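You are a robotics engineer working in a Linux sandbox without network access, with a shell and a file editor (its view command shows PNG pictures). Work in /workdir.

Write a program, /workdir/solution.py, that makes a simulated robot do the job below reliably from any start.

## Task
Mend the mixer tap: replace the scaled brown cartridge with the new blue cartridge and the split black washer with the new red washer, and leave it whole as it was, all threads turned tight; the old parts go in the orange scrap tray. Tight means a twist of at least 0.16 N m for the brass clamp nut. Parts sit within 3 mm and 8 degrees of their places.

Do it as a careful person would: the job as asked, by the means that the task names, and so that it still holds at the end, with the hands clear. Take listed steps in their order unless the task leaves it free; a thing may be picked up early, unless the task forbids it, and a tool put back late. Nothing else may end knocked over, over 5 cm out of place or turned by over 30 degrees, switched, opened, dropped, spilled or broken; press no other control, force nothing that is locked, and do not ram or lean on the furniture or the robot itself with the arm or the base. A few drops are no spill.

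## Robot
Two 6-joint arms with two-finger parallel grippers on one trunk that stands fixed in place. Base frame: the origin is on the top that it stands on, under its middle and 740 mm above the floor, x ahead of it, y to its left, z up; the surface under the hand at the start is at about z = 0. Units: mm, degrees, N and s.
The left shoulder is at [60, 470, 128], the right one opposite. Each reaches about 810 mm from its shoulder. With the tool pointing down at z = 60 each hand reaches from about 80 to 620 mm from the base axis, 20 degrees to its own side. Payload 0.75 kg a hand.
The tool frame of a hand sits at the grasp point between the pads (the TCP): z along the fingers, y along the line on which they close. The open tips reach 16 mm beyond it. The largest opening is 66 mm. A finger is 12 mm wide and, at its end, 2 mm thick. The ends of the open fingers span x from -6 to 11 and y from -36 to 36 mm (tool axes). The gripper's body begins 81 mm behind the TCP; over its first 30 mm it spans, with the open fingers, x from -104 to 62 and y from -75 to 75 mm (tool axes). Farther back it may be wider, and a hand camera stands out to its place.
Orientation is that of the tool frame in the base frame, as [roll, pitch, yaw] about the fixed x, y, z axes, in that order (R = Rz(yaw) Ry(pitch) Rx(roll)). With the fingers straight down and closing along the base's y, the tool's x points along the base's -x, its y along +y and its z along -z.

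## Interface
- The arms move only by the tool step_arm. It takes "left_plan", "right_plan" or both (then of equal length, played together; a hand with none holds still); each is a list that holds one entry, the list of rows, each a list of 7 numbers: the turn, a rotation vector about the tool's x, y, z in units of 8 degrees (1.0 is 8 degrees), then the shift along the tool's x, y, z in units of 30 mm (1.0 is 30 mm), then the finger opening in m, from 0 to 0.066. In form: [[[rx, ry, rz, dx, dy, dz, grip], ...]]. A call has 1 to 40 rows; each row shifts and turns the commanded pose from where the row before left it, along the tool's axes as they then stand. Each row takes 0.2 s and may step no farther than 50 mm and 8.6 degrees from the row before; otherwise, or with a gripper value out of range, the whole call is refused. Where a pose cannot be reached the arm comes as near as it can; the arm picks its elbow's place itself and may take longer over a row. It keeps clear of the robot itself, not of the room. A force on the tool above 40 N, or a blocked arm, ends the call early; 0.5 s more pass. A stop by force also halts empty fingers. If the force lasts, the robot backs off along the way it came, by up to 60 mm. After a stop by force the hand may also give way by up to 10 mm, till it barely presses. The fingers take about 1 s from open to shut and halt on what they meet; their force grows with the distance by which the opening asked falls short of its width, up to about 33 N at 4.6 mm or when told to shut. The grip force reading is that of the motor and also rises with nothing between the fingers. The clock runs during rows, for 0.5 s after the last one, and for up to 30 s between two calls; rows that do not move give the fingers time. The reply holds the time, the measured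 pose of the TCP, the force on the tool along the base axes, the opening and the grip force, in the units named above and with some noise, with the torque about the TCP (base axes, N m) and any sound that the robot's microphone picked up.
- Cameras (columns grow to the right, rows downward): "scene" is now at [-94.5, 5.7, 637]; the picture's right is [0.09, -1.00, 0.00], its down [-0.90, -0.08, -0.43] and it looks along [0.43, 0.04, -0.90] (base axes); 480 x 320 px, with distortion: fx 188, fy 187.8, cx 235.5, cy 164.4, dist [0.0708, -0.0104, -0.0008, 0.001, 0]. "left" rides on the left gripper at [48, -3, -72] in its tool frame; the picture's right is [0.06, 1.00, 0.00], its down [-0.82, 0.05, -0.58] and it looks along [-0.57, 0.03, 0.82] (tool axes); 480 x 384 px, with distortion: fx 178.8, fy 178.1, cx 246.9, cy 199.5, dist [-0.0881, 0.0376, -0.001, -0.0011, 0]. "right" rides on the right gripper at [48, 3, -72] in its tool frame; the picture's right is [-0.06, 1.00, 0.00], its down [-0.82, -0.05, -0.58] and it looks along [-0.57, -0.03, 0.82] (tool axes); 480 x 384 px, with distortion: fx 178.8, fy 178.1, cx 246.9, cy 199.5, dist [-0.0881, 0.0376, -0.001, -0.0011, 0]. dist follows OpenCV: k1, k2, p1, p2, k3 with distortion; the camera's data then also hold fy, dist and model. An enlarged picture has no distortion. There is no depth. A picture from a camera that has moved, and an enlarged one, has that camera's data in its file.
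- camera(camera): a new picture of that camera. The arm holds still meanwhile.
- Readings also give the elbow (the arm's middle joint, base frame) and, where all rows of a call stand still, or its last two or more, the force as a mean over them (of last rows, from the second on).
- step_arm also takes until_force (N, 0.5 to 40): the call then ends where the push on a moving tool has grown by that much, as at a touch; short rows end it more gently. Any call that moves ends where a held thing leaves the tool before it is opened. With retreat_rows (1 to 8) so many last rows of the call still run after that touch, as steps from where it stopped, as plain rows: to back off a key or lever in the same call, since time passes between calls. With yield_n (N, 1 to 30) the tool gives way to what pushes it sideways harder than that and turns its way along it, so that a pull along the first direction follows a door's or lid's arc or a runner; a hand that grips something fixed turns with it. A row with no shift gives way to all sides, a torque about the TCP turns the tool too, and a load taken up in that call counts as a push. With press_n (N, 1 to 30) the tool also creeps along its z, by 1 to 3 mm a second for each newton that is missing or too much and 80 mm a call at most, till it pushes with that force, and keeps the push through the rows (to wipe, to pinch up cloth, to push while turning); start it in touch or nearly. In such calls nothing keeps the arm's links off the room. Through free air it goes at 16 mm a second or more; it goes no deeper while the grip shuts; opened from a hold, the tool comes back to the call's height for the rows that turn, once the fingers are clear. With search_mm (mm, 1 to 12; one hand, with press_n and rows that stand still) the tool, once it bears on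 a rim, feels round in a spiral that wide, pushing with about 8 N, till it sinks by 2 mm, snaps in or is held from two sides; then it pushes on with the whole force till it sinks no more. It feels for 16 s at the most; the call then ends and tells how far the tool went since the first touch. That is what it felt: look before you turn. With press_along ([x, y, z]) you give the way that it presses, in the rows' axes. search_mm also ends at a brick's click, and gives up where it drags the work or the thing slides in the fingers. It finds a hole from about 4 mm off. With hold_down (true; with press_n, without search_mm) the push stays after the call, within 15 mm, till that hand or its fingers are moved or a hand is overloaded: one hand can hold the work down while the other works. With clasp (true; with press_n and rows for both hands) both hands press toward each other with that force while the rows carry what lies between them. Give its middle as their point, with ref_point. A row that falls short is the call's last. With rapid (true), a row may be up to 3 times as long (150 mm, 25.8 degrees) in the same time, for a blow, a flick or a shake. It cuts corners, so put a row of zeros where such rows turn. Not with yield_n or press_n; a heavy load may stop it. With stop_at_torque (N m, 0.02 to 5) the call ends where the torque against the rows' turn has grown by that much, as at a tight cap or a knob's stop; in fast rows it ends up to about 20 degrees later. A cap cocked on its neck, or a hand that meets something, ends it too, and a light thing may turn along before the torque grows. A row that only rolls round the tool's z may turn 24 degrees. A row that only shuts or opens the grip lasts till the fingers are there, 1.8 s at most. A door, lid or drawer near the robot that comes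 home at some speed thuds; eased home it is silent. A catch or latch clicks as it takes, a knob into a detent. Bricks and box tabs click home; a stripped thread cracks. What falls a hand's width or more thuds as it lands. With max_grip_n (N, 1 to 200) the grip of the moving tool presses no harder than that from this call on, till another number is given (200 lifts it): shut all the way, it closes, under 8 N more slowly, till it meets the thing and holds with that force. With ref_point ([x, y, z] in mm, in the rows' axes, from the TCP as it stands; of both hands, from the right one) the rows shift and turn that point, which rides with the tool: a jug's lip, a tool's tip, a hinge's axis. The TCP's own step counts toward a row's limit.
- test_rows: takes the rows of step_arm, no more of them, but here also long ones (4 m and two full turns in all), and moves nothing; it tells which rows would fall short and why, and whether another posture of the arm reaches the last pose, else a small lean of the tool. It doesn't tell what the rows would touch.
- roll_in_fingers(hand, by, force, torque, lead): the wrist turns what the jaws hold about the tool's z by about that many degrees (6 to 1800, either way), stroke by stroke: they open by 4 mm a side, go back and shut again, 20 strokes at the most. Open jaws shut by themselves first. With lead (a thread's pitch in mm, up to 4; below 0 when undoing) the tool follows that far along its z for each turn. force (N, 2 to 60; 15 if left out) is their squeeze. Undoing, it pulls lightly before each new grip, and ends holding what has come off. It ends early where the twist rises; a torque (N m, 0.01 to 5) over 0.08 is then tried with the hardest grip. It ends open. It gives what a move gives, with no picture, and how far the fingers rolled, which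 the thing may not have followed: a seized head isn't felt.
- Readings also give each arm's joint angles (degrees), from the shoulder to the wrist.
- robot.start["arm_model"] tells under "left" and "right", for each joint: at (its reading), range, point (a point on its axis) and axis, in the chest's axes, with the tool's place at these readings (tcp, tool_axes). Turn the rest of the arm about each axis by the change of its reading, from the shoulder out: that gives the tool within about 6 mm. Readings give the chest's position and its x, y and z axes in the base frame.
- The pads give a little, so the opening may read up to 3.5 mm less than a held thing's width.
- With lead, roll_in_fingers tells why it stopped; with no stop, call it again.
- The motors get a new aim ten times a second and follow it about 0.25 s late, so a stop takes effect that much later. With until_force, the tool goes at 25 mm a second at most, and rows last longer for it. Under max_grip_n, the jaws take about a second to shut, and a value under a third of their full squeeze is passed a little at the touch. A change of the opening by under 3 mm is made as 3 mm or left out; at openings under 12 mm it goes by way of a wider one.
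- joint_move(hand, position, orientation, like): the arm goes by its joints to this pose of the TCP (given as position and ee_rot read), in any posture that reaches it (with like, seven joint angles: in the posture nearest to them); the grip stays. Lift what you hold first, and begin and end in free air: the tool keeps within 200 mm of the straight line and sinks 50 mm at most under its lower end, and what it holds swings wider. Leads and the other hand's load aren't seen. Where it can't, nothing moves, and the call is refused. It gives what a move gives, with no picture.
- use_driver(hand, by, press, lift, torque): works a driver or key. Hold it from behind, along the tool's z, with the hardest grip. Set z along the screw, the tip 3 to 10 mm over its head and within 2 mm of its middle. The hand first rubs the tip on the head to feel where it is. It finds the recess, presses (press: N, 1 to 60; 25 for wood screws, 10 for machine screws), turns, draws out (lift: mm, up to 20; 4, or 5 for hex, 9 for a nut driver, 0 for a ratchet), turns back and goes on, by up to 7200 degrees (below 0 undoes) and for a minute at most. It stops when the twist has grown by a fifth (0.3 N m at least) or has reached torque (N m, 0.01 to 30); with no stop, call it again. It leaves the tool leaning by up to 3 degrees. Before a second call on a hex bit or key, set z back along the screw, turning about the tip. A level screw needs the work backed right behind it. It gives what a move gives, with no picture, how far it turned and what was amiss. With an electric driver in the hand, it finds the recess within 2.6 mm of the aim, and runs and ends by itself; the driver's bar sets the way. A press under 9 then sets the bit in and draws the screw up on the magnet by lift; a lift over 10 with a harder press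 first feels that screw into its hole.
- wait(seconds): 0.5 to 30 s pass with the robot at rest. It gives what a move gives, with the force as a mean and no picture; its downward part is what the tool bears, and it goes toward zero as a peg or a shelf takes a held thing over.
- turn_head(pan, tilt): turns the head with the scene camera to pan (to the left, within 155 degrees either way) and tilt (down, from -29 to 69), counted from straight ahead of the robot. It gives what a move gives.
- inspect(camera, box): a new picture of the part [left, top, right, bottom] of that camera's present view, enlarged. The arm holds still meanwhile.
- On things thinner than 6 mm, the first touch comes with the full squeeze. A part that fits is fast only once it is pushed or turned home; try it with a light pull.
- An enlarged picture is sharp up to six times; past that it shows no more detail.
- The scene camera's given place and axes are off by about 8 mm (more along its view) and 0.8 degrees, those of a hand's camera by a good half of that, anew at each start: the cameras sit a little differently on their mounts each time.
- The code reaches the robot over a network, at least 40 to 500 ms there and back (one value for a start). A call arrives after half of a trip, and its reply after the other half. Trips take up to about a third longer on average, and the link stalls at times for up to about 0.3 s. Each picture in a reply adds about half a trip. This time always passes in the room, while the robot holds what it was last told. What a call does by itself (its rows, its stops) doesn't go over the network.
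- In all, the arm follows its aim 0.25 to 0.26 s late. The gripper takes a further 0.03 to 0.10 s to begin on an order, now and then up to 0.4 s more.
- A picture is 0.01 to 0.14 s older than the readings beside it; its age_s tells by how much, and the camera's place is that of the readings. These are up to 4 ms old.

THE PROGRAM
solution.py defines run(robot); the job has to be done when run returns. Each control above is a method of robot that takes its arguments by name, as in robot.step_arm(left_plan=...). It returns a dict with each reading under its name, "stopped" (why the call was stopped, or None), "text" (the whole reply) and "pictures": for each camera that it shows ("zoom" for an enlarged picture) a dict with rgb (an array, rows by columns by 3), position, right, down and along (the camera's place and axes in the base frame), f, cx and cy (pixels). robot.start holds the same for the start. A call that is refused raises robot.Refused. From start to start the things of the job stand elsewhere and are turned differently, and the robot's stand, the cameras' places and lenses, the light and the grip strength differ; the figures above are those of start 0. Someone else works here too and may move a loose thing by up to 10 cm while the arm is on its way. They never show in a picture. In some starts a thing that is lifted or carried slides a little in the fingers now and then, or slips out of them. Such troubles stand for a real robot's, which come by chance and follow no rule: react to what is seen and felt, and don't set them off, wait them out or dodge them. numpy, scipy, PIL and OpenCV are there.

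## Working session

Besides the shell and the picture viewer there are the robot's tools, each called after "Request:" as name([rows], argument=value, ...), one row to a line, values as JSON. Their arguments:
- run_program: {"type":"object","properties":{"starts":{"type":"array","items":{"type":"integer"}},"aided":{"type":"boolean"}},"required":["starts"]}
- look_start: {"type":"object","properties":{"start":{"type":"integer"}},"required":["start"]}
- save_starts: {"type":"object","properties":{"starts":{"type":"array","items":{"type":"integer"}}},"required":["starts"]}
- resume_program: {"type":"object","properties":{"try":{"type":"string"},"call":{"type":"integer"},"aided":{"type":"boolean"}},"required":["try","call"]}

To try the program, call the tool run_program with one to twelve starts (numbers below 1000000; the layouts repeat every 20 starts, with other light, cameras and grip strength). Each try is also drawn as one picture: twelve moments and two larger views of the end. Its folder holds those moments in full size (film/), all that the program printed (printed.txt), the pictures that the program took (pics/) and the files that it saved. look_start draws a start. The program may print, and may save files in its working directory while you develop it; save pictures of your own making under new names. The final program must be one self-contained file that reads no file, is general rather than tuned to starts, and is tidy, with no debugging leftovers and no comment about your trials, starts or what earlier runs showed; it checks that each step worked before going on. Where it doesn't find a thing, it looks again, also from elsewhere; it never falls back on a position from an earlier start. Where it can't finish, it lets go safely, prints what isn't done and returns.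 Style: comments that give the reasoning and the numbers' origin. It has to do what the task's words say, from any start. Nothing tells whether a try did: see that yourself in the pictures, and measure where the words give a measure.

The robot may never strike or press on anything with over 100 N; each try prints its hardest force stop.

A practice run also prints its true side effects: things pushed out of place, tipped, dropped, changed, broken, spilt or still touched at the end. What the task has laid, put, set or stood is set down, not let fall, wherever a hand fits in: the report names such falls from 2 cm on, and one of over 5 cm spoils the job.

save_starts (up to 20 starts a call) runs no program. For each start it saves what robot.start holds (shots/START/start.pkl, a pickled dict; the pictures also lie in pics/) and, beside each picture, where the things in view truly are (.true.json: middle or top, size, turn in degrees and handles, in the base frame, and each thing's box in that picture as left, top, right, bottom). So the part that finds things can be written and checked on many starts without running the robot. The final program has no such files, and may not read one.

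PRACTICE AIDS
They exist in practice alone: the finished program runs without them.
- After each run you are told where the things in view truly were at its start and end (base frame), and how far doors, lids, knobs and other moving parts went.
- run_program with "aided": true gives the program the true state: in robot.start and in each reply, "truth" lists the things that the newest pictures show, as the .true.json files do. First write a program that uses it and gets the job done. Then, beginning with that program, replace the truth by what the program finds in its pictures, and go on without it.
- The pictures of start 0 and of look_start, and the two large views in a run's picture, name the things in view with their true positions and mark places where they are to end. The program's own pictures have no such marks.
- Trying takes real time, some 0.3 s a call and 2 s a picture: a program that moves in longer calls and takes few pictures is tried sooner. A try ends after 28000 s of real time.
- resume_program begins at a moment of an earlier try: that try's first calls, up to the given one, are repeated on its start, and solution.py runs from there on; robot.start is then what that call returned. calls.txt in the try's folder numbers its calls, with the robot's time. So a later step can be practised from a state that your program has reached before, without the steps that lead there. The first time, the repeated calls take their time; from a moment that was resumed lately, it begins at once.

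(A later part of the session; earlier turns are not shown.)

```bash
cd /workdir && cat s5_bench.py
```

```text
# ---------------------------------------------------------------------------------------------
# Finding, picking and placing
# ---------------------------------------------------------------------------------------------

ALL_ROUND = range(-180, 180, 15)
APART = 24                                    # by up to this much two cameras differ about a place
PINCH = Pose([PAD_X, 0, TIP - 2])             # where the fingertips bear on a part, in the tool frame


class Bench:
    """The two arms, the cameras and all that is known of the things on the table."""

    def __init__(self, robot):
        self.robot = robot
        self.arms = [Arm(robot, "right"), Arm(robot, "left")]
        self.handle = Part("handle", HANDLE, 22, 21, 135, 3, ("blue", 0.08, 21, 8, 50),
                           twists=(0, -25, 25, 180), enough=0.8, lever=83)
        self.shroud = Part("shroud", cap_shape(25.5, 23.5, 44.5, "any", None), 25.5, 44.5, 86, 12,
                           ("rough", 0.12, 25, 900, 6000))
        self.nut = Part("nut", cap_shape(22.05, 18.3, 39, "brass", "brass"), 22, 39, 88.5, 9,
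                        ("brass", 0.2, 25, 700, 3500))
        # The washers are gripped lightly, so that they stay round enough to pass over the stem.
        self.old_washer = Part("old washer", washer_shape("dark"), 16, 8, 116, 2,
                               ("dark", 0.3, 6, 200, 1100), squeeze=8)
        self.old_cartridge = Part("old cartridge", cartridge_shape("any"), 15, 82, FOOT, 36,
                                  ("brass", 0.12, 30, 400, 3500))
        self.washer = Part("new washer", washer_shape("red"), 16, 8, 116, 2,
                           ("red", 0.25, 6, 200, 1100), squeeze=5)
        self.cartridge = Part("new cartridge", cartridge_shape("blue"), 15, 82, FOOT, 20,
                              ("blue", 0.15, 30, 250, 2500),
                              twists=(0, -15, 15, -30, 30, -45, 45, 180, -150, 150))
        self.tray = Part("tray", TRAY, 0.1, 25, 0, 0, ("orange", 0.35, 24, 9000, 26000))
        self.tray.cloud = np.concatenate([oblong(75, 55, 14) + UP * z for z in (12, 25)])
        for part in (self.handle, self.shroud, self.nut, self.old_washer, self.old_cartridge):
            part.on_tap = True
        self.room = Room([self.handle, self.shroud, self.nut, self.old_washer, self.old_cartridge,
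                          self.washer, self.cartridge, self.tray], self.arms)
        self.busy = None                      # the arm that is out over the table
        self.tap = {}                         # the tap's pose as each arm reads it
        self.main, self.helper = self.arms    # the main arm does all the fitting
        self.lens, self.aside = None, np.eye(3)   # the scene camera's data, and how askew it sits
        self.view = None

    # -- moving about --

    def travel(self, arm, p, R, within=2.0):
        """Up, across at the cruising height, and down to p; the other arm gets out of the way."""
        if self.busy not in (None, arm):
            self.rest(self.busy)
        self.busy = arm
        if np.hypot(*(p - arm.p)[:2]) > 20 or np.abs(angles(R @ arm.R.T)).max() > 20:
            z = max(CRUISE, min(p[2], arm.p[2]))
            if arm.p[2] < z - 8:
                arm.move(at_height(arm.p, z))
            arm.move(at_height(p, max(z, p[2])), R)
        if arm.p[2] > p[2] + 40:              # a long move may end 8 mm off
            arm.settle(at_height(p, arm.p[2]), R, 4)
            arm.move(p + UP * 10, R)
        arm.settle(p, R, within)

    def rest(self, arm):
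        """To the arm's own side, where it is clear of the work and of the scene camera's view."""
        self.travel(arm, np.array([190.0, np.sign(arm.shoulder[1]) * 340, 250]), upright(0), 6)
        self.busy = None

    # -- looking --

    def scene(self, points):
        """An enlarged picture of these points from the scene camera."""
        R, p = self.aside @ camera_axes(self.lens), np.array(self.lens["position"], float)
        picture = self.robot.inspect(camera="scene", box=frame(self.lens, R, p, points))["pictures"]["zoom"]
        return View(picture, R, p)

    def sight(self, arm, shape, guess, margin, lift=3):
        """An enlarged picture of a shape that is within margin of the guess, and lift in height."""
        edges = guess(shape.outline((arm.pose(arm.eye_p) - guess.p) @ guess.R)[0])
        return arm.look(np.concatenate([edges + step for step in block((0, 0), margin + 3, -lift, lift)]))

    def measure(self, arm, shape, guess, reach, shift, tilt=0.4, yaw=0.01, heights=(0,)):
        """The pose of a shape within reach of the guess, from a new picture that stays in self.view."""
        self.view = self.sight(arm, shape, guess, reach, max(3, *heights))
        doubts = 0.001 * np.square(heights)   # a faint outline stays at the height of the guess
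        found = search(self.view, shape, [guess.raised(z) for z in heights], reach, doubts)
        return fit(self.view, shape, found, shift, tilt, yaw)

    def check_camera(self, arm):
        """The fingers show how the camera really sits on the hand."""
        arm.fingers(WIDE)
        view = arm.look(arm.pose([[x, y, z] for x in (-8, 8) for y in (-44, 44) for z in (-10, 22)]))
        view.hand = None
        rough = search(view, FINGERS, variants(arm.pose, heights=range(-9, 10, 3)), 11)
        pose = fit(view, FINGERS, rough, 4, 0.45, 0.45)       # its mount is good to 4 mm and 0.45 degrees
        if pose.match < 0.8:
            raise Trouble("the %s camera does not show its fingers" % arm.side)
        arm.eye_R, arm.eye_p = pose.R.T @ view.R, (view.p - pose.p) @ pose.R

    def check_wrist(self, arm, tap):
        """Sights the dots on the tap from several places, which gives its pose and the wrist's skew."""
        dots, sights = tap([DOT_X, 0, DOT_Z]), []
        home = at_height(arm.shoulder - dots, 0)
        near = max(0.0, np.linalg.norm(home) - 525)          # the reach at the cruising height
        home /= np.linalg.norm(home)
        # From above, from either side and from close by; two more in case a finger hides the dots.
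        places = ((40, 0, 270), (5, 40, 205), (5, -40, 205), (0, 0, 190), (60, 0, 205), (20, 0, 240))
        for back, aside, z in places:
            if len(sights) == 4:
                break
            p = at_height(dots + home * (near + back) + np.cross(UP, home) * aside, z)
            # The camera looks between the fingers, so it has to be on the side away from the dots.
            away = p - dots + home * 15
            self.travel(arm, p, upright(np.degrees(np.arctan2(-away[1], -away[0]))), 4)
            view = arm.look(block(dots, 22 if sights else 45, DOT_Z - 10, DOT_Z + 10))
            pairs = dot_pairs(view, DOT_Z)
            if len(pairs) == 1:
                sights.append((arm.p, arm.q, np.c_[(pairs[0] - view.centre) / view.f, [1, 1]]))
                dots = view.on_level(pairs[0], DOT_Z).mean(0)

        def misses(x):
            result = [x[:3] * 0.03]           # a skew of 3 degrees weighs as a miss of 0.1 mm
            for p, q, rays in sights:
                R = arm.chain(q + np.r_[0, 0, 0, x[:3]])[1]
                local = ((x[3:6] + np.outer([1, -1], [x[6], x[7], 0]) - p) @ R - arm.eye_p) @ arm.eye_R
                result.append((local - rays * local[:, 2:])[:, :2].ravel())
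            return np.concatenate(result)

        solved = least_squares(misses, np.r_[0, 0, 0, dots, tap.R[:2, 1] * DOT_Y])
        if len(sights) < 4 or solved.fun.std() > 0.8:
            raise Trouble("the %s camera cannot sight the tap" % arm.side)
        arm.skew[3:], dots, half = solved.x[:3], solved.x[3:6], at_height(solved.x[6:], 0)
        arm.note_pose(arm.p, arm.read_R, arm.q)
        self.tap[arm] = under_dots(dots + half, dots - half, DOT_Z)

    def tiles(self, z):
        """Enlarged scene pictures that cover the table in reach, its middle first."""
        for x in (260, 60, 460):
            for y in (0, -290, 290):
                yield self.scene([[x + a, y + b, z] for a in (-125, 125) for b in (-175, 175)])

    def spot_tap(self):
        """The dots on the tap's handle, and the scene picture that shows them.

        A glimpse of the new cartridge can pass for them, but has no base plate under it. The
        leaflet shows such dots too, but stands farther off.
        """
        for pan, least in ((0, 0.45), (12, 0.35), (-12, 0.2)):
            self.robot.turn_head(pan=pan, tilt=60)
            self.lens = self.robot.camera(camera="scene")["pictures"]["scene"]
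            for view in self.tiles(DOT_Z):
                found = [view.on_level(pair, DOT_Z) for pair in dot_pairs(view, DOT_Z)]
                for dots in sorted(found, key=lambda dots: dots[0][0]):
                    guesses = variants(under_dots(*dots, DOT_Z), range(-9, 10, 3))
                    if search(view, PLATE, guesses, 14).match > least:
                        return dots, view
        raise Trouble("the tap is not in sight")

    def survey(self):
        """Finds the tap, checks both hands against it, and notes roughly where all else stands."""
        for arm in self.arms:
            self.rest(arm)
        dots, view = self.spot_tap()
        tap = under_dots(*dots, DOT_Z)
        self.room.add_tap(tap)
        # The right arm does the fitting, unless the tap is near the end of its reach only.
        right, left = (arm.overreach(tap([0, 0, 160])) for arm in self.arms)
        self.main, self.helper = self.arms[::-1] if right > max(left + 35, -10) else self.arms
        for arm in (self.helper, self.main):
            self.check_camera(arm)
            self.check_wrist(arm, tap)
        self.rest(self.main)
        tap = self.tap[self.main]
        self.room.add_tap(tap)
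        # The scene camera sits a little askew; the dots, whose place is now known, show by how much.
        known, seen = tap([DOT_X, 0, DOT_Z]) - view.p, dots.mean(0) - view.p
        self.aside = Rotation.align_vectors([known], [seen])[0].as_matrix() @ self.aside
        view = self.scene([[x, y, 0] for x in (20, 620) for y in (-420, 420)])
        pose = search(view, LEAFLET, variants(Pose(tap([-170, 0, 0]), tap.R), range(-32, 33, 4)), 260)
        if pose.match > 0.5:
            self.room.add_leaflet(search(view, LEAFLET, variants(pose, range(-3, 4)), 25))
        for thing in (self.tray, self.washer, self.cartridge):
            thing.pose = next(iter(self.candidates(view, thing)), None)

    def in_tray(self, p, margin=0.0):
        tray = self.tray.pose
        return tray is not None and (np.abs((p - tray.p) @ tray.R)[:2] < np.add((75, 55), margin)).all()

    def candidates(self, view, part):
        """Where patches of the part's cue lie on the table: large ones first, those on known things last."""
        def covered(points, p):
            apart = np.linalg.norm(view.project(points) - view.project(p), axis=1)
            return apart.min() < 10 * view.scale(p)

        tint, level, z, least, most = part.cue
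        found, known, leaflet = [], self.room.points([part]), self.room.fixed.get("leaflet")
        for middle, count, pixels in view.blobs(tint, level, 8):
            p = view.on_level(middle, z)[0]
            area = count / view.scale(p) ** 2
            if not (least < area < most and 0 < p[0] < 600 and abs(p[1]) < 520 and view.shows(p[None])[0]):
                continue
            if min(np.hypot(*(p - arm.shoulder)[:2]) for arm in self.arms) < 110:     # the arms' feet
                continue
            if leaflet is not None and covered(leaflet, p):       # its drawings show all the parts
                continue
            if part is self.tray:
                centre, (a, b), yaw = cv2.minAreaRect(np.float32(view.on_level(pixels, z)[:, :2]))
                found.append(Pose(at_height(centre, 0), spin(yaw + 90 * (b > a)), area))
            else:
                doubt = most * (covered(known, p) or self.in_tray(p, 10))
                found.append(Pose(at_height(p, 0), self.tap[self.main].R, area - doubt))
        return sorted(found, key=lambda pose: -pose.match)

    def overlook(self, arm, pose, yaw=0.0, back=0.0):
        """Brings the hand over a place at the cruising height, turned as near to yaw as is safe."""
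        options = []
        for twist in ALL_ROUND:
            R = upright(yaw + twist)
            out = at_height(pose.p + R[:, 0] * back - arm.shoulder, 0)
            out *= min(1.0, 650 / np.linalg.norm(out))            # its reach with a lean of 33 degrees
            p = at_height(arm.shoulder + out, CRUISE)
            options.append((p, arm.in_reach(p, R), abs(twist) / 6))
        p, R = self.room.best(arm, options, arm.grip) or min(options, key=lambda option: option[2])[:2]
        self.travel(arm, p, R, 5)

    def plausible(self, arm, part, pose):
        """Whether the part can really lie where its outline has just been found."""
        middle = pose(part.middle)
        if pose(part.cloud)[:, 2].min() < -9 or np.hypot(*(middle - self.tap[arm].p)[:2]) < 30:
            return False                      # in the table (heights are good to 6 mm) or in the tap
        if any(other is not part and other.pose and other.sure and other.height > 30
               and np.linalg.norm(other.pose(other.middle) - middle) < other.radius + 8
               for other in self.room.things):
            return False
        if part in (self.nut, self.shroud) and not part.sure and pose.tilt < 45:
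            return hole_shows(self.view, part, pose, 1.5)         # on its head it has the same outline
        if part is self.shroud and 45 < pose.tilt < 135:
            return glint_shows(self.view, part, pose)             # any straight edge passes for its rim
        return True

    def confirm(self, arm, part, guess):
        """The part's pose if the hand camera finds it near the guess, else None."""
        middle = guess(part.middle)
        self.overlook(arm, Pose(middle), wrap(guess.yaw + 180) if part is self.handle else 0.0)
        guesses, reach = [guess], APART
        if part is self.handle:
            view = arm.look(block(guess.p, 45, 0, 25))
            guesses, reach = [under_dots(*view.on_level(pair, 21), 21) for pair in dot_pairs(view, 21)], 3
        elif not part.sure and part is not self.tray:
            guesses, reach = part.postures(arm.look(block(middle, 70, 0, part.height)), guess), 6
        best, least = None, 0.6 if part.height < 10 else part.enough  # a washer shows clearly
        for pose in guesses:
            yaw = 8 if part in (self.handle, self.tray) or pose.tilt > 45 else 0.01
            pose = self.measure(arm, part.shape, pose, reach, (5, 5, 4), yaw=yaw)
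            if 45 < pose.tilt < 135:          # a lying part needs a second round to get its direction
                pose = fit(self.view, part.shape, pose, 3, 0.4, yaw)
            edge_on = part.height < 10 and pose.tilt > 45             # then its bore does not show
            if pose.match > (best.match if best else least - 0.25 * edge_on):
< truncated lines 256-320 >
...looker.fingers(WIDE)
            pose = self.confirm(looker, part, guess)
            if pose:
                part.pose, part.sure = pose, pose.tilt < 45
                return looker
        part.pose = None
        raise Trouble("the %s is not in sight" % part.name)

    # -- handling --

    def grasp(self, arm, part, pose, tips, pitches, without=(), shut=False):
        """The best hand pose to take a part with the fingertips that far above its foot, or None."""
        options = []
        for twist in part.twists or ALL_ROUND:
            yaw = twist + (pose.yaw + 180 if part.twists else 0)
            for pitch in pitches:
                R = upright(yaw) @ turn([0, pitch, 0])
                tip = pose([0, 0, tips + 5 * abs(np.sin(np.radians(pitch)))])
                cost = abs(pitch) * 0.8 + abs(twist) / (15 if part.twists else 45)    # in mm of room
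                options.append((tip - R @ [PAD_X, 0, TIP], R, cost))
        return self.room.best(arm, options, 0 if shut else self.ajar(part), [part, *without])

    def table_grasp(self, arm, part, pose, turning=False, without=()):
        """The best hand pose to take a part off the table at pose, or None.

        Over a fallen part the hand leans towards its top, so that leaning the other way gives it a
        quarter turn. The hand's block clears the table up to 41 degrees, and its camera up to 49.
        Unless it has to be turning, a grip that only serves to move the part will do as well.
        """
        if pose.tilt < 45:
            return self.grasp(arm, part, pose, part.tips, range(-32, 33, 8), without)
        leans = [(41, 0), (-49, 180)] if part.height > 10 else []     # a washer topples by itself
        ways, options = [(yaw, 0) for yaw in ALL_ROUND], []
        if pose.tilt < 135:                   # rolled round its axis, the hand avoids what stands beside it
            ways = [(pose.towards_top, roll) for roll in (0, -10, 10, -20, 20)]
            leans += [(pitch, side) for pitch in (0, -15, 15, -30, 30) for side in (0, 180) if not turning]
        tips = oblong(5, self.ajar(part) / 2 + 2, 1) + [PAD_X, 0, TIP]
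        for pitch, side in leans:
            for yaw, roll in ways:
                R = turn(pose.R[:, 2] * roll) @ upright(yaw + side) @ turn([0, pitch, 0])
                p = pose(part.middle) - R @ [PAD_X, 0, TIP - 5]
                p[2] = max(p[2], 3 - (tips @ R[2]).min())         # the fingertips stay off the table
                cost = abs(wrap(yaw + side)) / 45 + abs(roll) / 2
                options.append((p, R, cost if abs(pitch) > 40 else cost + 30 + abs(pitch) / 5))
        return self.room.best(arm, options, self.ajar(part), [part, *without])

    @staticmethod
    def ajar(part):
        """The opening that leaves 9 mm on either side of a part."""
        return min(WIDE, 2 * part.radius + 18)

    def grip(self, arm, part, pose):
        """Shuts the fingers on a part that stands at pose."""
        arm.fingers(0, part.squeeze)
        if not part.least_width < arm.opening < 2 * part.radius + 4.5:  # a cartridge's rib adds 3 mm
            arm.fingers(self.ajar(part))
            raise Trouble("the fingers did not close on the " + part.name)
        part.held = arm.pose.sees(pose)
        pinched = part.held(UP * part.held.sees(PINCH).p[2])
        part.held.p[1] -= pinched[1]          # the jaws have centred it
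        arm.holding = part

    def let_go(self, arm):
        part, arm.holding = arm.holding, None
        arm.fingers(self.ajar(part))

    def in_hand(self, arm, standing=False):
        """Sees how the held part lies in the fingers, and gives its pose.

        While it still stands its tilt is known. Later it can slide, and swing about the fingertips.
        """
        part = arm.holding
        shape, yaw = part.shape, 2 if part.twists else 0.01
        if arm.squeeze < FIRM:                # a washer, squashed along the tool's y
            shape = washer_shape(part.cue[0], arm.opening)
            part.held.R = Rotation.align_vectors([part.held.R[:, 2]], [-UP])[0].as_matrix() @ FINGERS_DOWN
        view = self.sight(arm, shape, arm.pose @ part.held, 5)
        guess, tips = arm.pose @ part.held, arm.pose @ PINCH
        if standing:
            start = search(view, shape, variants(guess, heights=(-3, 0, 3)), 3)
            pose = fit(view, shape, guess, 2, 0.3, yaw, start=start)
        else:
            pose = fit(view, shape, guess, (0.7, 0.5, 2), (1.5, 5), yaw, tips)
            if pose.match < max(0.85 * part.held.match, part.enough + 0.1):
                # The flat pads keep its axis square to the line on which they close.
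                guess = guess.swung(-arm.R[:, 0] * np.degrees(np.arcsin(part.held.R[1, 2])), tips.p)
                view = self.sight(arm, shape, guess, 8 + 0.5 * (part.height - part.tips))
                changes = np.array([(swing, slide) for swing in range(-42, 43, 3)
                                    for slide in range(-3, min(part.height - part.tips, 26), 3)])
                guesses = [guess.swung(arm.R[:, 1] * swing, tips.p).raised(-slide)
                           for swing, slide in changes]
                start = search(view, shape, guesses, 2, np.abs(changes) @ [0.002, 0.005])
                other = fit(view, shape, guess, (0.7, 0.5, 2), (1.5, 5), yaw, tips, start)
                pose = other if other.match > pose.match + 0.05 else pose
        if pose.match < part.enough:
            raise Unclear("it is not clear how the %s lies in the fingers" % part.name)
        part.held = arm.pose.sees(pose)
        return pose

    def way_to(self, arm, pose, keyed, without=()):
        """The best hand pose that brings the held part to pose, or None."""
        part, options = arm.holding, []
        for twist in (0,) if keyed else ALL_ROUND:
            R = spin(twist) @ pose.R @ part.held.R.T
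            # The shroud shows in the end, so it keeps its front where that can be done.
            cost = abs(twist) / 5 if part is self.shroud else abs(heading(R @ FINGERS_DOWN)) / 45
            options.append((pose.p - R @ part.held.p, R, cost))
        return self.room.best(arm, options, self.ajar(part), [part, *without])

    def hand_for(self, arm, pose, keyed, without=()):
        hand = self.way_to(arm, pose, keyed, without)
        if hand is None:
            raise Trouble("the hand cannot bring the %s to its place" % arm.holding.name)
        return hand

    def approach(self, arm, part, hand, opening):
        """Brings the fingers down to a part that this arm has just located, with a last look on the way."""
        if hand is None:
            raise Trouble("there is no room to take the " + part.name)
        (p, R), fallen = hand, part.pose.tilt > 45
        self.travel(arm, p + UP * min(part.height - part.tips + 18, 50), R)
        # A leaning hand reads places up to 15 mm differently from an upright one, and heights by 9 mm.
        lean = Pose(p, R @ FINGERS_DOWN).tilt
        pose = self.measure(arm, part.shape, part.pose, 9 + lean / 6 + 2 * fallen, 3,
                            yaw=3 if part.twists or fallen else 0.01,
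                            heights=(0, -3, 3, -6, 6, -9, 9)[:1 + 2 * int(lean / 13)])
        if pose.match < part.enough - 0.1 * fallen:
            raise Trouble("the %s has gone from under the hand" % part.name)
        pose = pose if fallen else pose.plumb(0.7 * part.height)
        p, part.pose = p + pose(part.middle) - part.pose(part.middle), pose
        arm.fingers(opening)
        arm.settle(p + UP * 5, R, 1.5)
        arm.settle(p, R, 0.8)
        if np.linalg.norm(arm.p - p) > 6:     # the arm keeps clear of the robot by itself
            self.room.shunned.append((arm, p, R))
            raise Trouble("the hand does not get to the " + part.name)

    def pick(self, arm, part):
        """Takes a part off the table."""
        self.approach(arm, part, self.table_grasp(arm, part, part.pose), self.ajar(part))
        # It may have been moved even now, and jaws that catch only the handle's lever tip it over.
        if self.measure(arm, part.shape, part.pose, 4, 3).match < part.enough / 2:
            raise Trouble("the %s has gone from between the fingers" % part.name)
        self.grip(arm, part, part.pose)
        part.pose = None
        self.in_hand(arm, True)
        arm.move(arm.p + UP * 30, pace=10)

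    def put(self, arm, pose):
        """Sets the held part down on the surface at pose."""
        part = arm.holding
        for height in (CRUISE, 0):            # it may shift on the way, so look before each stretch
            try:
                self.in_hand(arm)
                clear = 6
            except Unclear:                   # it may have slid down as far as its top
                clear = part.height - part.tips + 6
            p, R = self.hand_for(arm, pose, part is self.handle or pose.tilt > 45)
            try:
                self.travel(arm, at_height(p, max(height, p[2] + clear + 6)), R, 5 if height else 2)
            except Trouble:
                if height or not (arm.holding and arm.stopped):
                    raise
                clear = arm.p[2] - p[2]       # it has met the table already
        # Down in steps of 2 mm (8 N where the arm is stiffest), till the hand no longer follows.
        # Friction can swallow one step, so well above the table it takes two to count as a touch.
        for height in np.arange(clear, -13, -2):
            before = arm.p[2]
            arm.move(p + UP * height, R, pace=4, push=0)
            behind = arm.p[2] - p[2] - height
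            if arm.force[2] > 12 or (before - arm.p[2] < 0.8 and behind > (1.5 if height < 7 else 3.3)):
                break
        pose = (arm.pose @ part.held).raised(p[2] - arm.p[2])
        part.on_tap, part.sure = False, pose.tilt < 45 and arm.p[2] < p[2] + 10
        arm.move(arm.p + UP * 0.7, R, pace=4)  # so that the opening fingers drag nothing along
        part.pose = Pose(pose.p, spin(pose.yaw)) if part.sure else pose
        self.let_go(arm)
        arm.move(arm.p + UP * (part.height - part.tips + 15), pace=15)

    def stand_by(self, arm, arms):
        """Puts the held part on a free place of the table that these arms reach."""
        part, tap = arm.holding, self.tap[arm]
        # Few places are in reach of both arms, so one of those is kept free for handing things over.
        relay = self.room.spots(self.cartridge, self.arms, tap)[:1] if len(set(arms)) == 1 else []
        spots = self.room.spots(part, arms, tap, relay) + self.room.spots(part, [arm], tap)
        for spot in spots:
            if self.way_to(arm, spot, part is self.handle):
                return self.put(arm, spot)
        # One that cannot be stood up yet is laid on its side, where the next grip can turn it.
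        x, _, z = part.held.R[:, 2]
        pitch, washer = np.degrees(np.arctan(z / x)), part.height < 10
        if washer:                            # it falls flat from a lean of 14 degrees (8 mm in 32)
            pitch -= np.copysign(35, pitch)
        spots.sort(key=lambda spot: max(arm.overreach(spot.p), -80))  # well within reach first
        for spot in spots if part is not self.handle else ():
            for yaw in sorted(ALL_ROUND, key=abs):
                R = upright(yaw) @ turn([0, pitch, 0]) @ part.held.R
                pose = Pose(spot.p + UP * part.radius - R @ part.middle, R)
                if self.way_to(arm, pose, True) and (washer or self.table_grasp(arm, part, pose, True)):
                    return self.put(arm, pose)
        raise Trouble("there is no free place for the " + part.name)

    def taker(self, arm, part):
        """This arm if it can take the part with the fingers straight down, else the one that leans least.

        A fallen part goes to an arm that can give it the quarter turn.
        """
        def lean(one):
            hand = part.pose and self.table_grasp(one, part, part.pose)
            if hand and part.pose.tilt > 45:
                return 0 if self.table_grasp(one, part, part.pose, True) else 45
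            return round(Pose(hand[0], hand[1] @ FINGERS_DOWN).tilt) if hand else 90

        other = self.arms[arm is self.arms[0]]
        return arm if lean(arm) < 10 or lean(arm) <= lean(other) else other

    def find(self, arm, part):
        """Locates a part with the arm that is best placed to take it, and gives that arm."""
        looker = self.locate(self.taker(arm, part), part)
        if self.in_tray(part.pose(part.middle), 10):              # the fingers have to miss its walls
            self.locate(looker, self.tray)
        taker = self.taker(arm, part)
        return looker if taker is looker else self.locate(taker, part)

    def draw_out(self, part):
        """Hooks the shut fingers into a washer in a corner of the tray, and slides it towards the middle."""
        arm = self.locate(min(self.arms, key=lambda one: one.overreach(part.pose.p)), part)
        self.approach(arm, part, self.grasp(arm, part, part.pose, 3, range(-32, 33, 8), shut=True), 0)
        way = at_height(self.tray.pose.p - part.pose.p, 0) * 0.7
        arm.move(arm.p + way, pace=5)
        arm.move(arm.p + UP * 30, pace=10)
        part.pose = Pose(part.pose.p + way)

    def make_room(self, arm, part):
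        """Moves the nearest loose part away from one that is hemmed in."""
        def distance(other):
            return np.linalg.norm(other.pose(other.cloud) - part.pose(part.middle), axis=1).min()

        loose = [other for other in self.room.things
                 if other not in (part, self.tray) and other.pose and not self.in_tray(other.pose.p)]
        if not any(self.table_grasp(one, part, part.pose, without=loose) for one in self.arms):
            raise Trouble("there is no room to take the " + part.name)
        other = min(loose, key=distance)
        taker = self.find(arm, other)
        self.pick(taker, other)
        self.stand_by(taker, [taker, self.main])

    def fetch(self, arm, part):
        """Takes a part off the table with the fingers straight down.

        One that has fallen over, stands in a narrow place or too far off is first put on a free place.
        """
        for _ in range(8):
            taker = self.find(arm, part)
            if not any(self.table_grasp(one, part, part.pose) for one in self.arms):
                if part.height < 10 and part.pose.tilt < 45 and self.in_tray(part.pose.p):
                    self.draw_out(part)
                else:
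                    self.make_room(arm, part)
                continue
            stood = part.pose.tilt < 45
            self.pick(taker, part)
            if taker is arm and part.held.R[2, 2] < -np.cos(np.radians(12)):
                return
            self.stand_by(taker, [taker, arm])
            part.sure = part.sure and stood   # which end of a lying nut is its top shows only now
        raise Trouble("the %s cannot be taken straight" % part.name)
```

```bash
cd /workdir && cat s6_job.py; cat dev3.py; cat ed.py
```

```text
# ---------------------------------------------------------------------------------------------
# The job
# ---------------------------------------------------------------------------------------------

class Job(Bench):
    """Takes the tap apart, scraps the old parts and builds it up again."""

    def at_tap(self, arm, z):
        return self.tap[arm].raised(z)

    def hover(self, arm, top):
        """Brings the open hand over the tap, with the fingertips 8 mm above the height top."""
        arm.fingers(WIDE)
        self.travel(arm, self.at_tap(arm, max(top + TIP + 8, 150)).p, upright(self.tap[arm].yaw + 180), 1.5)

    def see_on_tap(self, arm, shape, foot, top, **options):
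        """Measures a shape on the tap's axis whose origin is at the height foot."""
        self.hover(arm, top)
        return self.measure(arm, shape, self.at_tap(arm, foot), 4, **{"shift": 2, **options})

    # -- taking parts off --

    def see_seated(self, arm, part):
        """The pose of a part that has not been touched yet."""
        if part in (self.old_washer, self.old_cartridge):         # their stem shows best
            stem = self.see_on_tap(arm, cartridge_shape("any", 58), FOOT, STEM_TOP, shift=(2, 2, 1), yaw=2)
            pose = stem.plumb(70).raised(part.seat - FOOT)
        else:
            pose = self.see_on_tap(arm, part.shape, part.seat, max(STEM_TOP, part.seat + part.height),
                                   yaw=2 if part.twists else 0.01, heights=(-3, 0, 3)).plumb(part.height)
        if pose.match < part.enough:
            raise Trouble("the %s is not seen on the tap" % part.name)
        if part is self.nut:                  # it shows the tap's axis better than the handle's dots
            self.tap[arm] = Pose(pose.p - UP * part.seat, self.tap[arm].R)
        return pose

    def seek_on_tap(self, arm, part):
        """The pose of a part that may be anywhere from its seat to the top of the stem, or None."""
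        shape = {self.old_cartridge: cartridge_shape("any", 50),
                 self.cartridge: cartridge_shape("blue", 33)}.get(part, part.shape)
        seat = self.at_tap(arm, part.seat)
        arm.fingers(WIDE)
        self.overlook(arm, seat, wrap(seat.yaw + 180), 50)            # from aside, which shows a tilt
        view = arm.look(block(seat.p, 40, part.seat, 185))
        found = []
        for tilt in (0, 10, 20, 30):
            guesses = [pose.swung(spin(way) @ [tilt, 0, 0], at_height(seat.p, max(pose.p[2], NECK_TOP)))
                       for pose in variants(seat, heights=range(0, 43, 3))
                       for way in range(0, 360, 30 if tilt else 360)]
            rough = search(view, shape, guesses, 5 + tilt / 6)
            found.append(fit(view, shape, rough, 2, 5 if tilt else 1, 8))
        pose = max(found, key=lambda pose: pose.match - pose.tilt / 150)
        if pose.match > 0.75 * part.enough:
            self.hover(arm, max(STEM_TOP, pose(part.cloud)[:, 2].max() + 4))
            pose = self.measure(arm, shape, pose, 4, 2, 1.5, 5)
        return pose if pose.match > max(part.enough, 0.55) else None

    def take_off(self, arm, part):
        """Takes a part off the tap if it is there, and tells whether it was."""
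        near = part.pose is None or np.hypot(*(part.pose.p - self.tap[arm].p)[:2]) < 120
        if not (part.on_tap or (near and not part.sure)):             # it may have fallen onto the tap
            return False
        pose = self.see_seated(arm, part) if part.sure else self.seek_on_tap(arm, part)
        part.on_tap = pose is not None
        if pose is None:
            part.pose = part.pose or self.at_tap(arm, 0)
            return False
        part.pose, part.seated = None, part.seated or pose
        if part is self.nut:
            self.unscrew(arm, Pose(pose.p, pose.R))
        else:
            # A washer overhangs the cartridge, so it can be gripped over its whole height; a
            # cartridge only above the tap's neck.
            tips = 0 if part.height < 10 else part.tips
            if part.height > 50:
                tips = max(tips, NECK_TOP + 4 - pose.p[2])
            hand = self.grasp(arm, part, pose, tips, range(-8, 9, 4), ["tap"])
            if hand is None:
                raise Trouble("the hand cannot get at the %s on the tap" % part.name)
            arm.fingers(self.ajar(part))
            self.travel(arm, *hand, 0.8)
            self.grip(arm, part, pose)
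            self.in_hand(arm, part.sure)
        self.pull(arm, (NECK_TOP if part.height > 50 else STEM_TOP) + 8)
        return True

    def pull(self, arm, z):
        """Pulls the held part straight up till its foot is at z; push fits take up to 25 N."""
        p, R = arm.p + UP * max(z + 2 - (arm.pose @ arm.holding.held).p[2], 5), arm.R
        for force in (0, 10, 18, 25, 30, 30):
            arm.move(p, R, pace=5, push=-force)
            if arm.p[2] > p[2] - 5:
                arm.holding.on_tap = False
                return
            if arm.stopped:                   # it is cocked, which a new grip puts right
                break
        raise Trouble("the %s does not come off" % arm.holding.name)

    # -- the nut --

    def roll(self, arm, by, **options):
        """Turns the hand about its own axis; such a row may turn up to 24 degrees."""
        count = int(abs(by) / 22) + 1
        arm.aim[5] += by * arm.way
        rows = [[0.0, 0.0, by / count / 8, 0.0, 0.0, 0.0, arm.grip / 1000]] * count
        arm.send(rows + arm.still(1), **options)

    def grip_nut(self, arm, nut, roll, pad):
        """Turns the open hand till its last joint reads roll, and shuts it with the nut at x = pad."""
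        self.roll(arm, (roll - arm.q[5]) * arm.way)
        R = arm.in_reach(nut([0, 0, self.nut.tips + TIP]), upright(arm.yaw))
        arm.settle(nut([0, 0, self.nut.tips]) - R @ [pad, 0, TIP], R, 1.0)
        self.grip(arm, self.nut, nut)

    def stroke(self, arm, nut, by, **options):
        """Three quarters of a turn. The jaws centre the hand at both ends, which gives the nut's axis."""
        self.grip_nut(arm, nut, -by / 2 * arm.way, 0.2)
        first = arm.pose
        if by > 0:
            arm.move(arm.p, arm.R, push=3)
        self.roll(arm, by, **options)
        if not arm.stopped:
            felt = first([(arm.p - first.p) @ first.R[:, 0], 0, TIP])
            nut.p[:2] += np.clip(felt - nut.p, -2, 2)[:2]

    def unscrew(self, arm, nut):
        """Ends holding the nut, once a light pull lifts it.

        The thread has 3.3 turns of 1.5 mm. A loose nut rests on it 4.5 mm above its seat, and may
        jam there if it is turned on.
        """
        loose = self.nut.seated.p[2] + 4.5
        strokes = 0 if nut.p[2] > loose - 1.5 else round((loose + 1.1 - nut.p[2]) / 1.125)
        front = nut([0, 0, self.nut.tips + TIP]), upright(self.tap[arm].yaw + 180)
        arm.fingers(self.ajar(self.nut))
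        self.travel(arm, *front, 0.8)
        for _ in range(6):
            for _ in range(strokes):
                self.stroke(arm, nut, -270)
                self.let_go(arm)
            nut.p[2] = max(nut.p[2], loose)
            arm.settle(nut([0, 0, self.nut.tips + TIP]), front[1], 2)
            self.grip_nut(arm, nut, arm.q[5], PAD_X)
            self.in_hand(arm, nut.tilt < 2)   # the grip straightens a nut that has fallen back askew
            low = arm.p
            arm.move(low + UP * 10, pace=4, push=-4)
            if arm.p[2] > low[2] + 5:
                return
            self.let_go(arm)
            strokes = 1
        raise Trouble("the nut does not come loose")

    def screw_down(self, arm, nut):
        """Turns the nut till the twist reads well over the 0.16 N m asked, since friction adds to it."""
        for _ in range(10):
            self.stroke(arm, nut, 270, stop_at_torque=0.2)
            snug = arm.stopped or arm.twist > 0.15
            self.let_go(arm)
            if not snug:
                continue
            # Jaws that slide far round a tight nut run off it: the rest goes in small steps, well centred.
            self.grip_nut(arm, nut, 0, PAD_X)
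            twists = []
            while len(twists) < 14 and not (twists[-2:] and min(twists[-2:]) > 0.42):
                self.roll(arm, 3)
                twists.append(arm.twist)
            self.let_go(arm)
            if min(twists[-3:]) > 0.27 or min(twists[-2:]) > 0.42:
                return
        raise Trouble("the nut does not get tight")

    # -- putting parts on --

    def slide_on(self, part, seat, entry, steps):
        """Lines the held part up above entry, lowers it by steps and looks whether it went on straight.

        entry and the steps (height, push) count from the seat. It gives the hand's pose for the seat.
        """
        arm, keyed = self.main, bool(part.twists)
        arm.snapped = False
        self.in_hand(arm)
        p, R = self.hand_for(arm, seat, keyed, ["tap"])
        if np.linalg.norm(p + UP * entry - arm.p) > 10:
            self.travel(arm, p + UP * (entry + 11), R)
            self.in_hand(arm)
        for nudge in ((0, 0), (0, 0), (0, 0), (1.2, 0), (-1.2, 0), (0, 1.2), (0, -1.2)):
            p, R = self.hand_for(arm, Pose(seat([*nudge, 0]), seat.R), keyed, ["tap"])
            arm.line_up(p + UP * (entry + 2), R)
            for height, push in steps:
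                for _ in range(2):            # friction alone may hold the hand up by 4 mm
                    arm.move(p + UP * height, R, pace=4, push=push)
                    if arm.p[2] < p[2] + height + 2.5:
                        break
                else:
                    break
            pose = self.in_hand(arm)
            if pose.tilt < 5 and pose.p[2] < seat.p[2] + steps[-1][0] + 3:
                part.on_tap = True
                return at_height(p, arm.p[2] + seat.p[2] - pose.p[2]), R
            arm.move(p + UP * (entry + 11), R, pace=5)
            self.in_hand(arm)
        raise Trouble("the %s does not go on" % part.name)

    def press(self, p, R, pushes):
        """Pushes harder and harder, till a snap is heard."""
        for push in pushes:
            if not self.main.snapped:
                self.main.move(p, R, pace=4, push=push)

    def press_on_top(self, top, opening, pushes):
        """Presses with the bare fingertips on a part that has slid in the grip instead of going home."""
        arm, R = self.main, upright(top.yaw + 180)
        p = top.p - R @ [PAD_X, 0, TIP]
        self.travel(arm, p + UP * 10, R, 0.8)
        arm.fingers(opening)
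        self.press(p, R, pushes)
        arm.move(p + UP * 10, R, pace=5)

    def rise(self):
        self.let_go(self.main)
        self.main.move(at_height(self.main.p, self.at_tap(self.main, 180).p[2]), pace=15)

    def is_home(self, part, within):
        """Whether a part is seen as low as it sat in the whole tap."""
        pose = self.see_on_tap(self.main, part.shape, part.seat, max(STEM_TOP, part.seat + part.height),
                               yaw=3 if part.twists else 0.01, heights=(-3, 0, 3))
        return pose.match > part.enough and abs(pose.p[2] - part.seated.p[2]) < within

    def snap_on(self, part, seat, entry, steps, pushes, opening):
        """Fits the shroud or the handle; opening is where the fingertips find its top face."""
        arm = self.main
        p, R = self.slide_on(part, seat, entry, steps)
        self.press(p, R, pushes)
        self.rise()
        if not arm.snapped:
            self.press_on_top(seat.raised(part.height), opening, (10, 20, 28, 34))
        if not self.is_home(part, 2.5 if arm.snapped else 0.8):
            raise Trouble("the %s does not snap home" % part.name)

    # -- the steps --

    def park(self, part):
        """Leaves a part on the table, wherever it is now."""
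        if self.take_off(self.main, part):
            self.stand_by(self.main, [self.main])
        elif not part.sure:
            self.locate(self.main, part)

    def scrap(self, part):
        """Sets an old part down in the tray, by way of the table if no arm reaches both tap and tray."""
        def reaches(arm):
            return (arm.overreach(self.at_tap(arm, 150).p) < 0
                    and arm.overreach(self.tray.pose.p + UP * 60) < -30)

        if self.tray.pose is None:
            self.locate(self.arms[1], self.tray)
        arm = next(filter(reaches, (self.main, self.helper)), self.main)
        if self.take_off(arm, part) and not reaches(arm):
            self.stand_by(arm, self.arms)
        if not arm.holding:
            if not part.sure:
                self.locate(arm, part)
            arm = min(self.arms, key=lambda arm: arm.overreach(self.tray.pose.p))
            # One that has fallen into the tray is set down properly as well, if a hand fits in.
            if (part is self.old_cartridge and self.in_tray(part.pose(part.middle))
                    and not self.table_grasp(arm, part, part.pose)):
                return
            self.fetch(arm, part)
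        self.locate(arm, self.tray)
        # The tray's floor is 4 mm up, and each old part gets one half of it.
        taken = (self.old_washer.pose or self.tap[arm]).p
        halves = [self.tray.pose([x, 0, 4]) for x in (-30, 30)]
        self.put(arm, Pose(max(halves, key=lambda p: np.linalg.norm(p - taken))))
        self.locate(arm, self.tray)
        if not self.in_tray(part.pose.p, -15):
            raise Trouble("the %s is not in the tray" % part.name)

    def fit_cartridge(self, part):
        """Its foot enters the neck 32 mm above its seat, with its rib towards the spout."""
        arm = self.main
        self.park(part)
        neck = self.see_on_tap(arm, NECK, 0, NECK_TOP).plumb(97)
        if neck.match < 0.4:
            raise Trouble("the tap's neck is not seen")
        seat = Pose(at_height(neck.p, self.tap[arm].p[2] + part.seat), self.tap[arm].R)
        self.fetch(arm, part)
        p, R = self.slide_on(part, seat, 34, ((30, 2), (25, 5), (19, 6)))
        self.let_go(arm)
        # The fingers take it again 38 mm above its foot, or they would meet the neck.
        p = at_height(p, seat.p[2] + 38 + TIP)
        arm.settle(p + UP * 19, R, 1)
        pose = self.measure(arm, cartridge_shape("blue", 16), seat.raised(19), 3, 2,
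                            yaw=4, heights=(-3, 0, 3))
        to_go = pose.p[2] - seat.p[2]
        arm.settle(p + UP * to_go, R, 1)
        self.grip(arm, part, seat.raised(to_go))
        # The rib has some 5 degrees of play in its slot, which the handle would show.
        p, R = at_height(p, arm.p[2] - to_go), spin(np.clip(wrap(seat.yaw - pose.yaw), -5, 5)) @ R
        arm.move(p + UP * 9, R, pace=4, push=6)
        self.press(p, R, (6, 12, 18))
        self.rise()
        for first in (True, False):
            pose = self.see_on_tap(arm, cartridge_shape("blue", 33), FOOT, STEM_TOP,
                                   yaw=3, heights=(0, 3, 6))
            part.seated = pose.plumb(66)
            high = part.seated.p[2] - seat.p[2]
            if part.seated.match < 0.4 or not (first and 1.2 < high < 8):
                break
            self.press_on_top(part.seated.raised(part.height - high), 0, (6, 12, 18))
        if part.seated.match < 0.4 or abs(high) > 2.5:
            raise Trouble("the new cartridge is not home")

    def fit_washer(self, part):
        """It passes the stem's top 32 mm, and the cartridge's collar 16 mm, above its seat."""
        arm, seat = self.main, self.cartridge.seated.raised(50)
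        self.park(part)
        self.fetch(arm, part)
        self.slide_on(part, seat, 32, ((19, 0),))
        arm.fingers(0, FIRM)                  # round the stem it can't fold any more
        p, R = self.slide_on(part, seat, 16, ((13, 1), (8, 1)))
        self.press(p + UP, R, (2, 5))
        self.rise()
        pose = self.see_on_tap(arm, part.shape, part.seat, STEM_TOP, tilt=4)
        if pose.match < 0.4 or pose.tilt > 6 or abs(pose.p[2] - seat.p[2]) > 3:
            raise Trouble("the new washer is not home")

    def fit_nut(self, part):
        """It passes the stem's top 60 mm above its seat, and meets the thread 5 mm above it."""
        arm = self.main
        self.park(part)
        self.fetch(arm, part)
        p, R = self.slide_on(part, part.seated, 60, ((44, 0), (33, 0), (24, 0), (15, 0), (9, 1), (5, 3)))
        self.press(p + UP * 5, R, (5,))
        self.let_go(arm)
        self.screw_down(arm, part.seated.raised(3))
        arm.move(self.at_tap(arm, 180).p, pace=15)
        if not self.is_home(part, 2):
            raise Trouble("the nut is not home")

    def fit_shroud(self, part):
        """It passes the stem's top 62 mm above its seat, and snaps on over the last 4 mm."""
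        self.park(part)
        self.fetch(self.main, part)
        steps = ((46, 0), (37, 1), (25, 1), (13, 1), (4, 2))
        self.snap_on(part, part.seated, 62, steps, (6, 12, 18, 24), 34)

    def fit_handle(self, part):
        """Its socket meets the stem 13 mm above its seat, and has to be square with it."""
        self.park(part)
        stem = self.see_on_tap(self.main, cartridge_shape("blue", 58), FOOT, STEM_TOP, shift=(2, 2, 1), yaw=3)
        stem = stem.plumb(82)
        if stem.match < 0.4:
            raise Trouble("the stem is not seen")
        self.fetch(self.main, part)
        self.snap_on(part, stem.raised(part.seat - FOOT), 13, ((10, 2), (5, 3)), (4, 10, 16, 22), 12)

    # -- when a step fails --

    def free_hands(self):
        """Sets down whatever is held, and lifts the hands clear."""
        for arm in self.arms:
            if arm.holding and arm.holding.on_tap:
                self.let_go(arm)
            if arm.holding:
                self.stand_by(arm, [arm])
            elif arm is self.busy:
                arm.fingers(max(arm.grip, 50))
                arm.move(at_height(arm.p, max(arm.p[2], CRUISE)), pace=15)

    def attempt(self, step, part):
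        """Each new attempt begins by finding out where the part has got to."""
        for left in range(4, -1, -1):
            try:
                if left < 4 or any(arm.holding for arm in self.arms):
                    self.free_hands()
                return step(part) if part else step()
            except (Trouble, self.robot.Refused):
                if not left:
                    raise
                if part:
                    part.sure = False

    def run(self):
        steps = [("find the tap", self.survey, None)]
        for verb, step, part in (
                ("take off", self.park, self.handle), ("take off", self.park, self.shroud),
                ("take off", self.park, self.nut), ("scrap", self.scrap, self.old_washer),
                ("scrap", self.scrap, self.old_cartridge), ("fit", self.fit_cartridge, self.cartridge),
                ("fit", self.fit_washer, self.washer), ("fit", self.fit_nut, self.nut),
                ("fit", self.fit_shroud, self.shroud), ("fit", self.fit_handle, self.handle)):
            steps.append(("%s the %s" % (verb, part.name), step, part))
        undone = [name for name, _, _ in steps]
        for name, step, part in steps:
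            try:
                self.attempt(step, part)
                undone.remove(name)
            except Exception as trouble:      # whatever it was, the hands still have to let go safely
                print("Could not %s, because %s." % (name, trouble))
                if step != self.scrap or part.on_tap:     # a stray old part need not leave the tap in pieces
                    break
        if undone:
            print("Not done: %s." % ", ".join(undone))
        else:
            print("The tap is mended, and the old parts are in the tray.")
        for step in [self.free_hands] + [lambda arm=arm: self.rest(arm) for arm in self.arms]:
            try:
                step()
            except Exception as trouble:
                print("The hands may not be clear, because %s." % trouble)


def run(robot):
    Job(robot).run()


def drop_test(self):
    self.attempt(self.survey,None)
    rng=INJ['rng'];arm=self.main
    self.attempt(self.park,self.handle)
    self.attempt(self.park,self.shroud)
    part=self.shroud
    for k in range(3):
        try:
            self.fetch(arm,part)
            arm.move(at_height(arm.p,rng.uniform(70,120)))
            INJ.update(p=1,most=INJ['done']+1,only=None)
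            try:arm.move(arm.p+[rng.uniform(-15,15),rng.uniform(-15,15),80],arm.yaw+rng.uniform(-20,20))
            except Trouble:pass
            INJ['p']=0
            part.sure=False;self.free_hands()
            def again(p):self.park(p);self.fetch(self.main,p)
            self.attempt(again,part)
            log('!! DROP fetched')
            self.stand_by(arm,[arm])
        except Trouble as e:
            log('!! DROP fail',e);self.free_hands();break
    self.rest(arm)
Job.run=drop_test
def sub(f,a,b,n=1):
    s=open(f).read();assert s.count(a)>=1,(f,a);open(f,'w').write(s.replace(a,b) if n==0 else s.replace(a,b,n))
```

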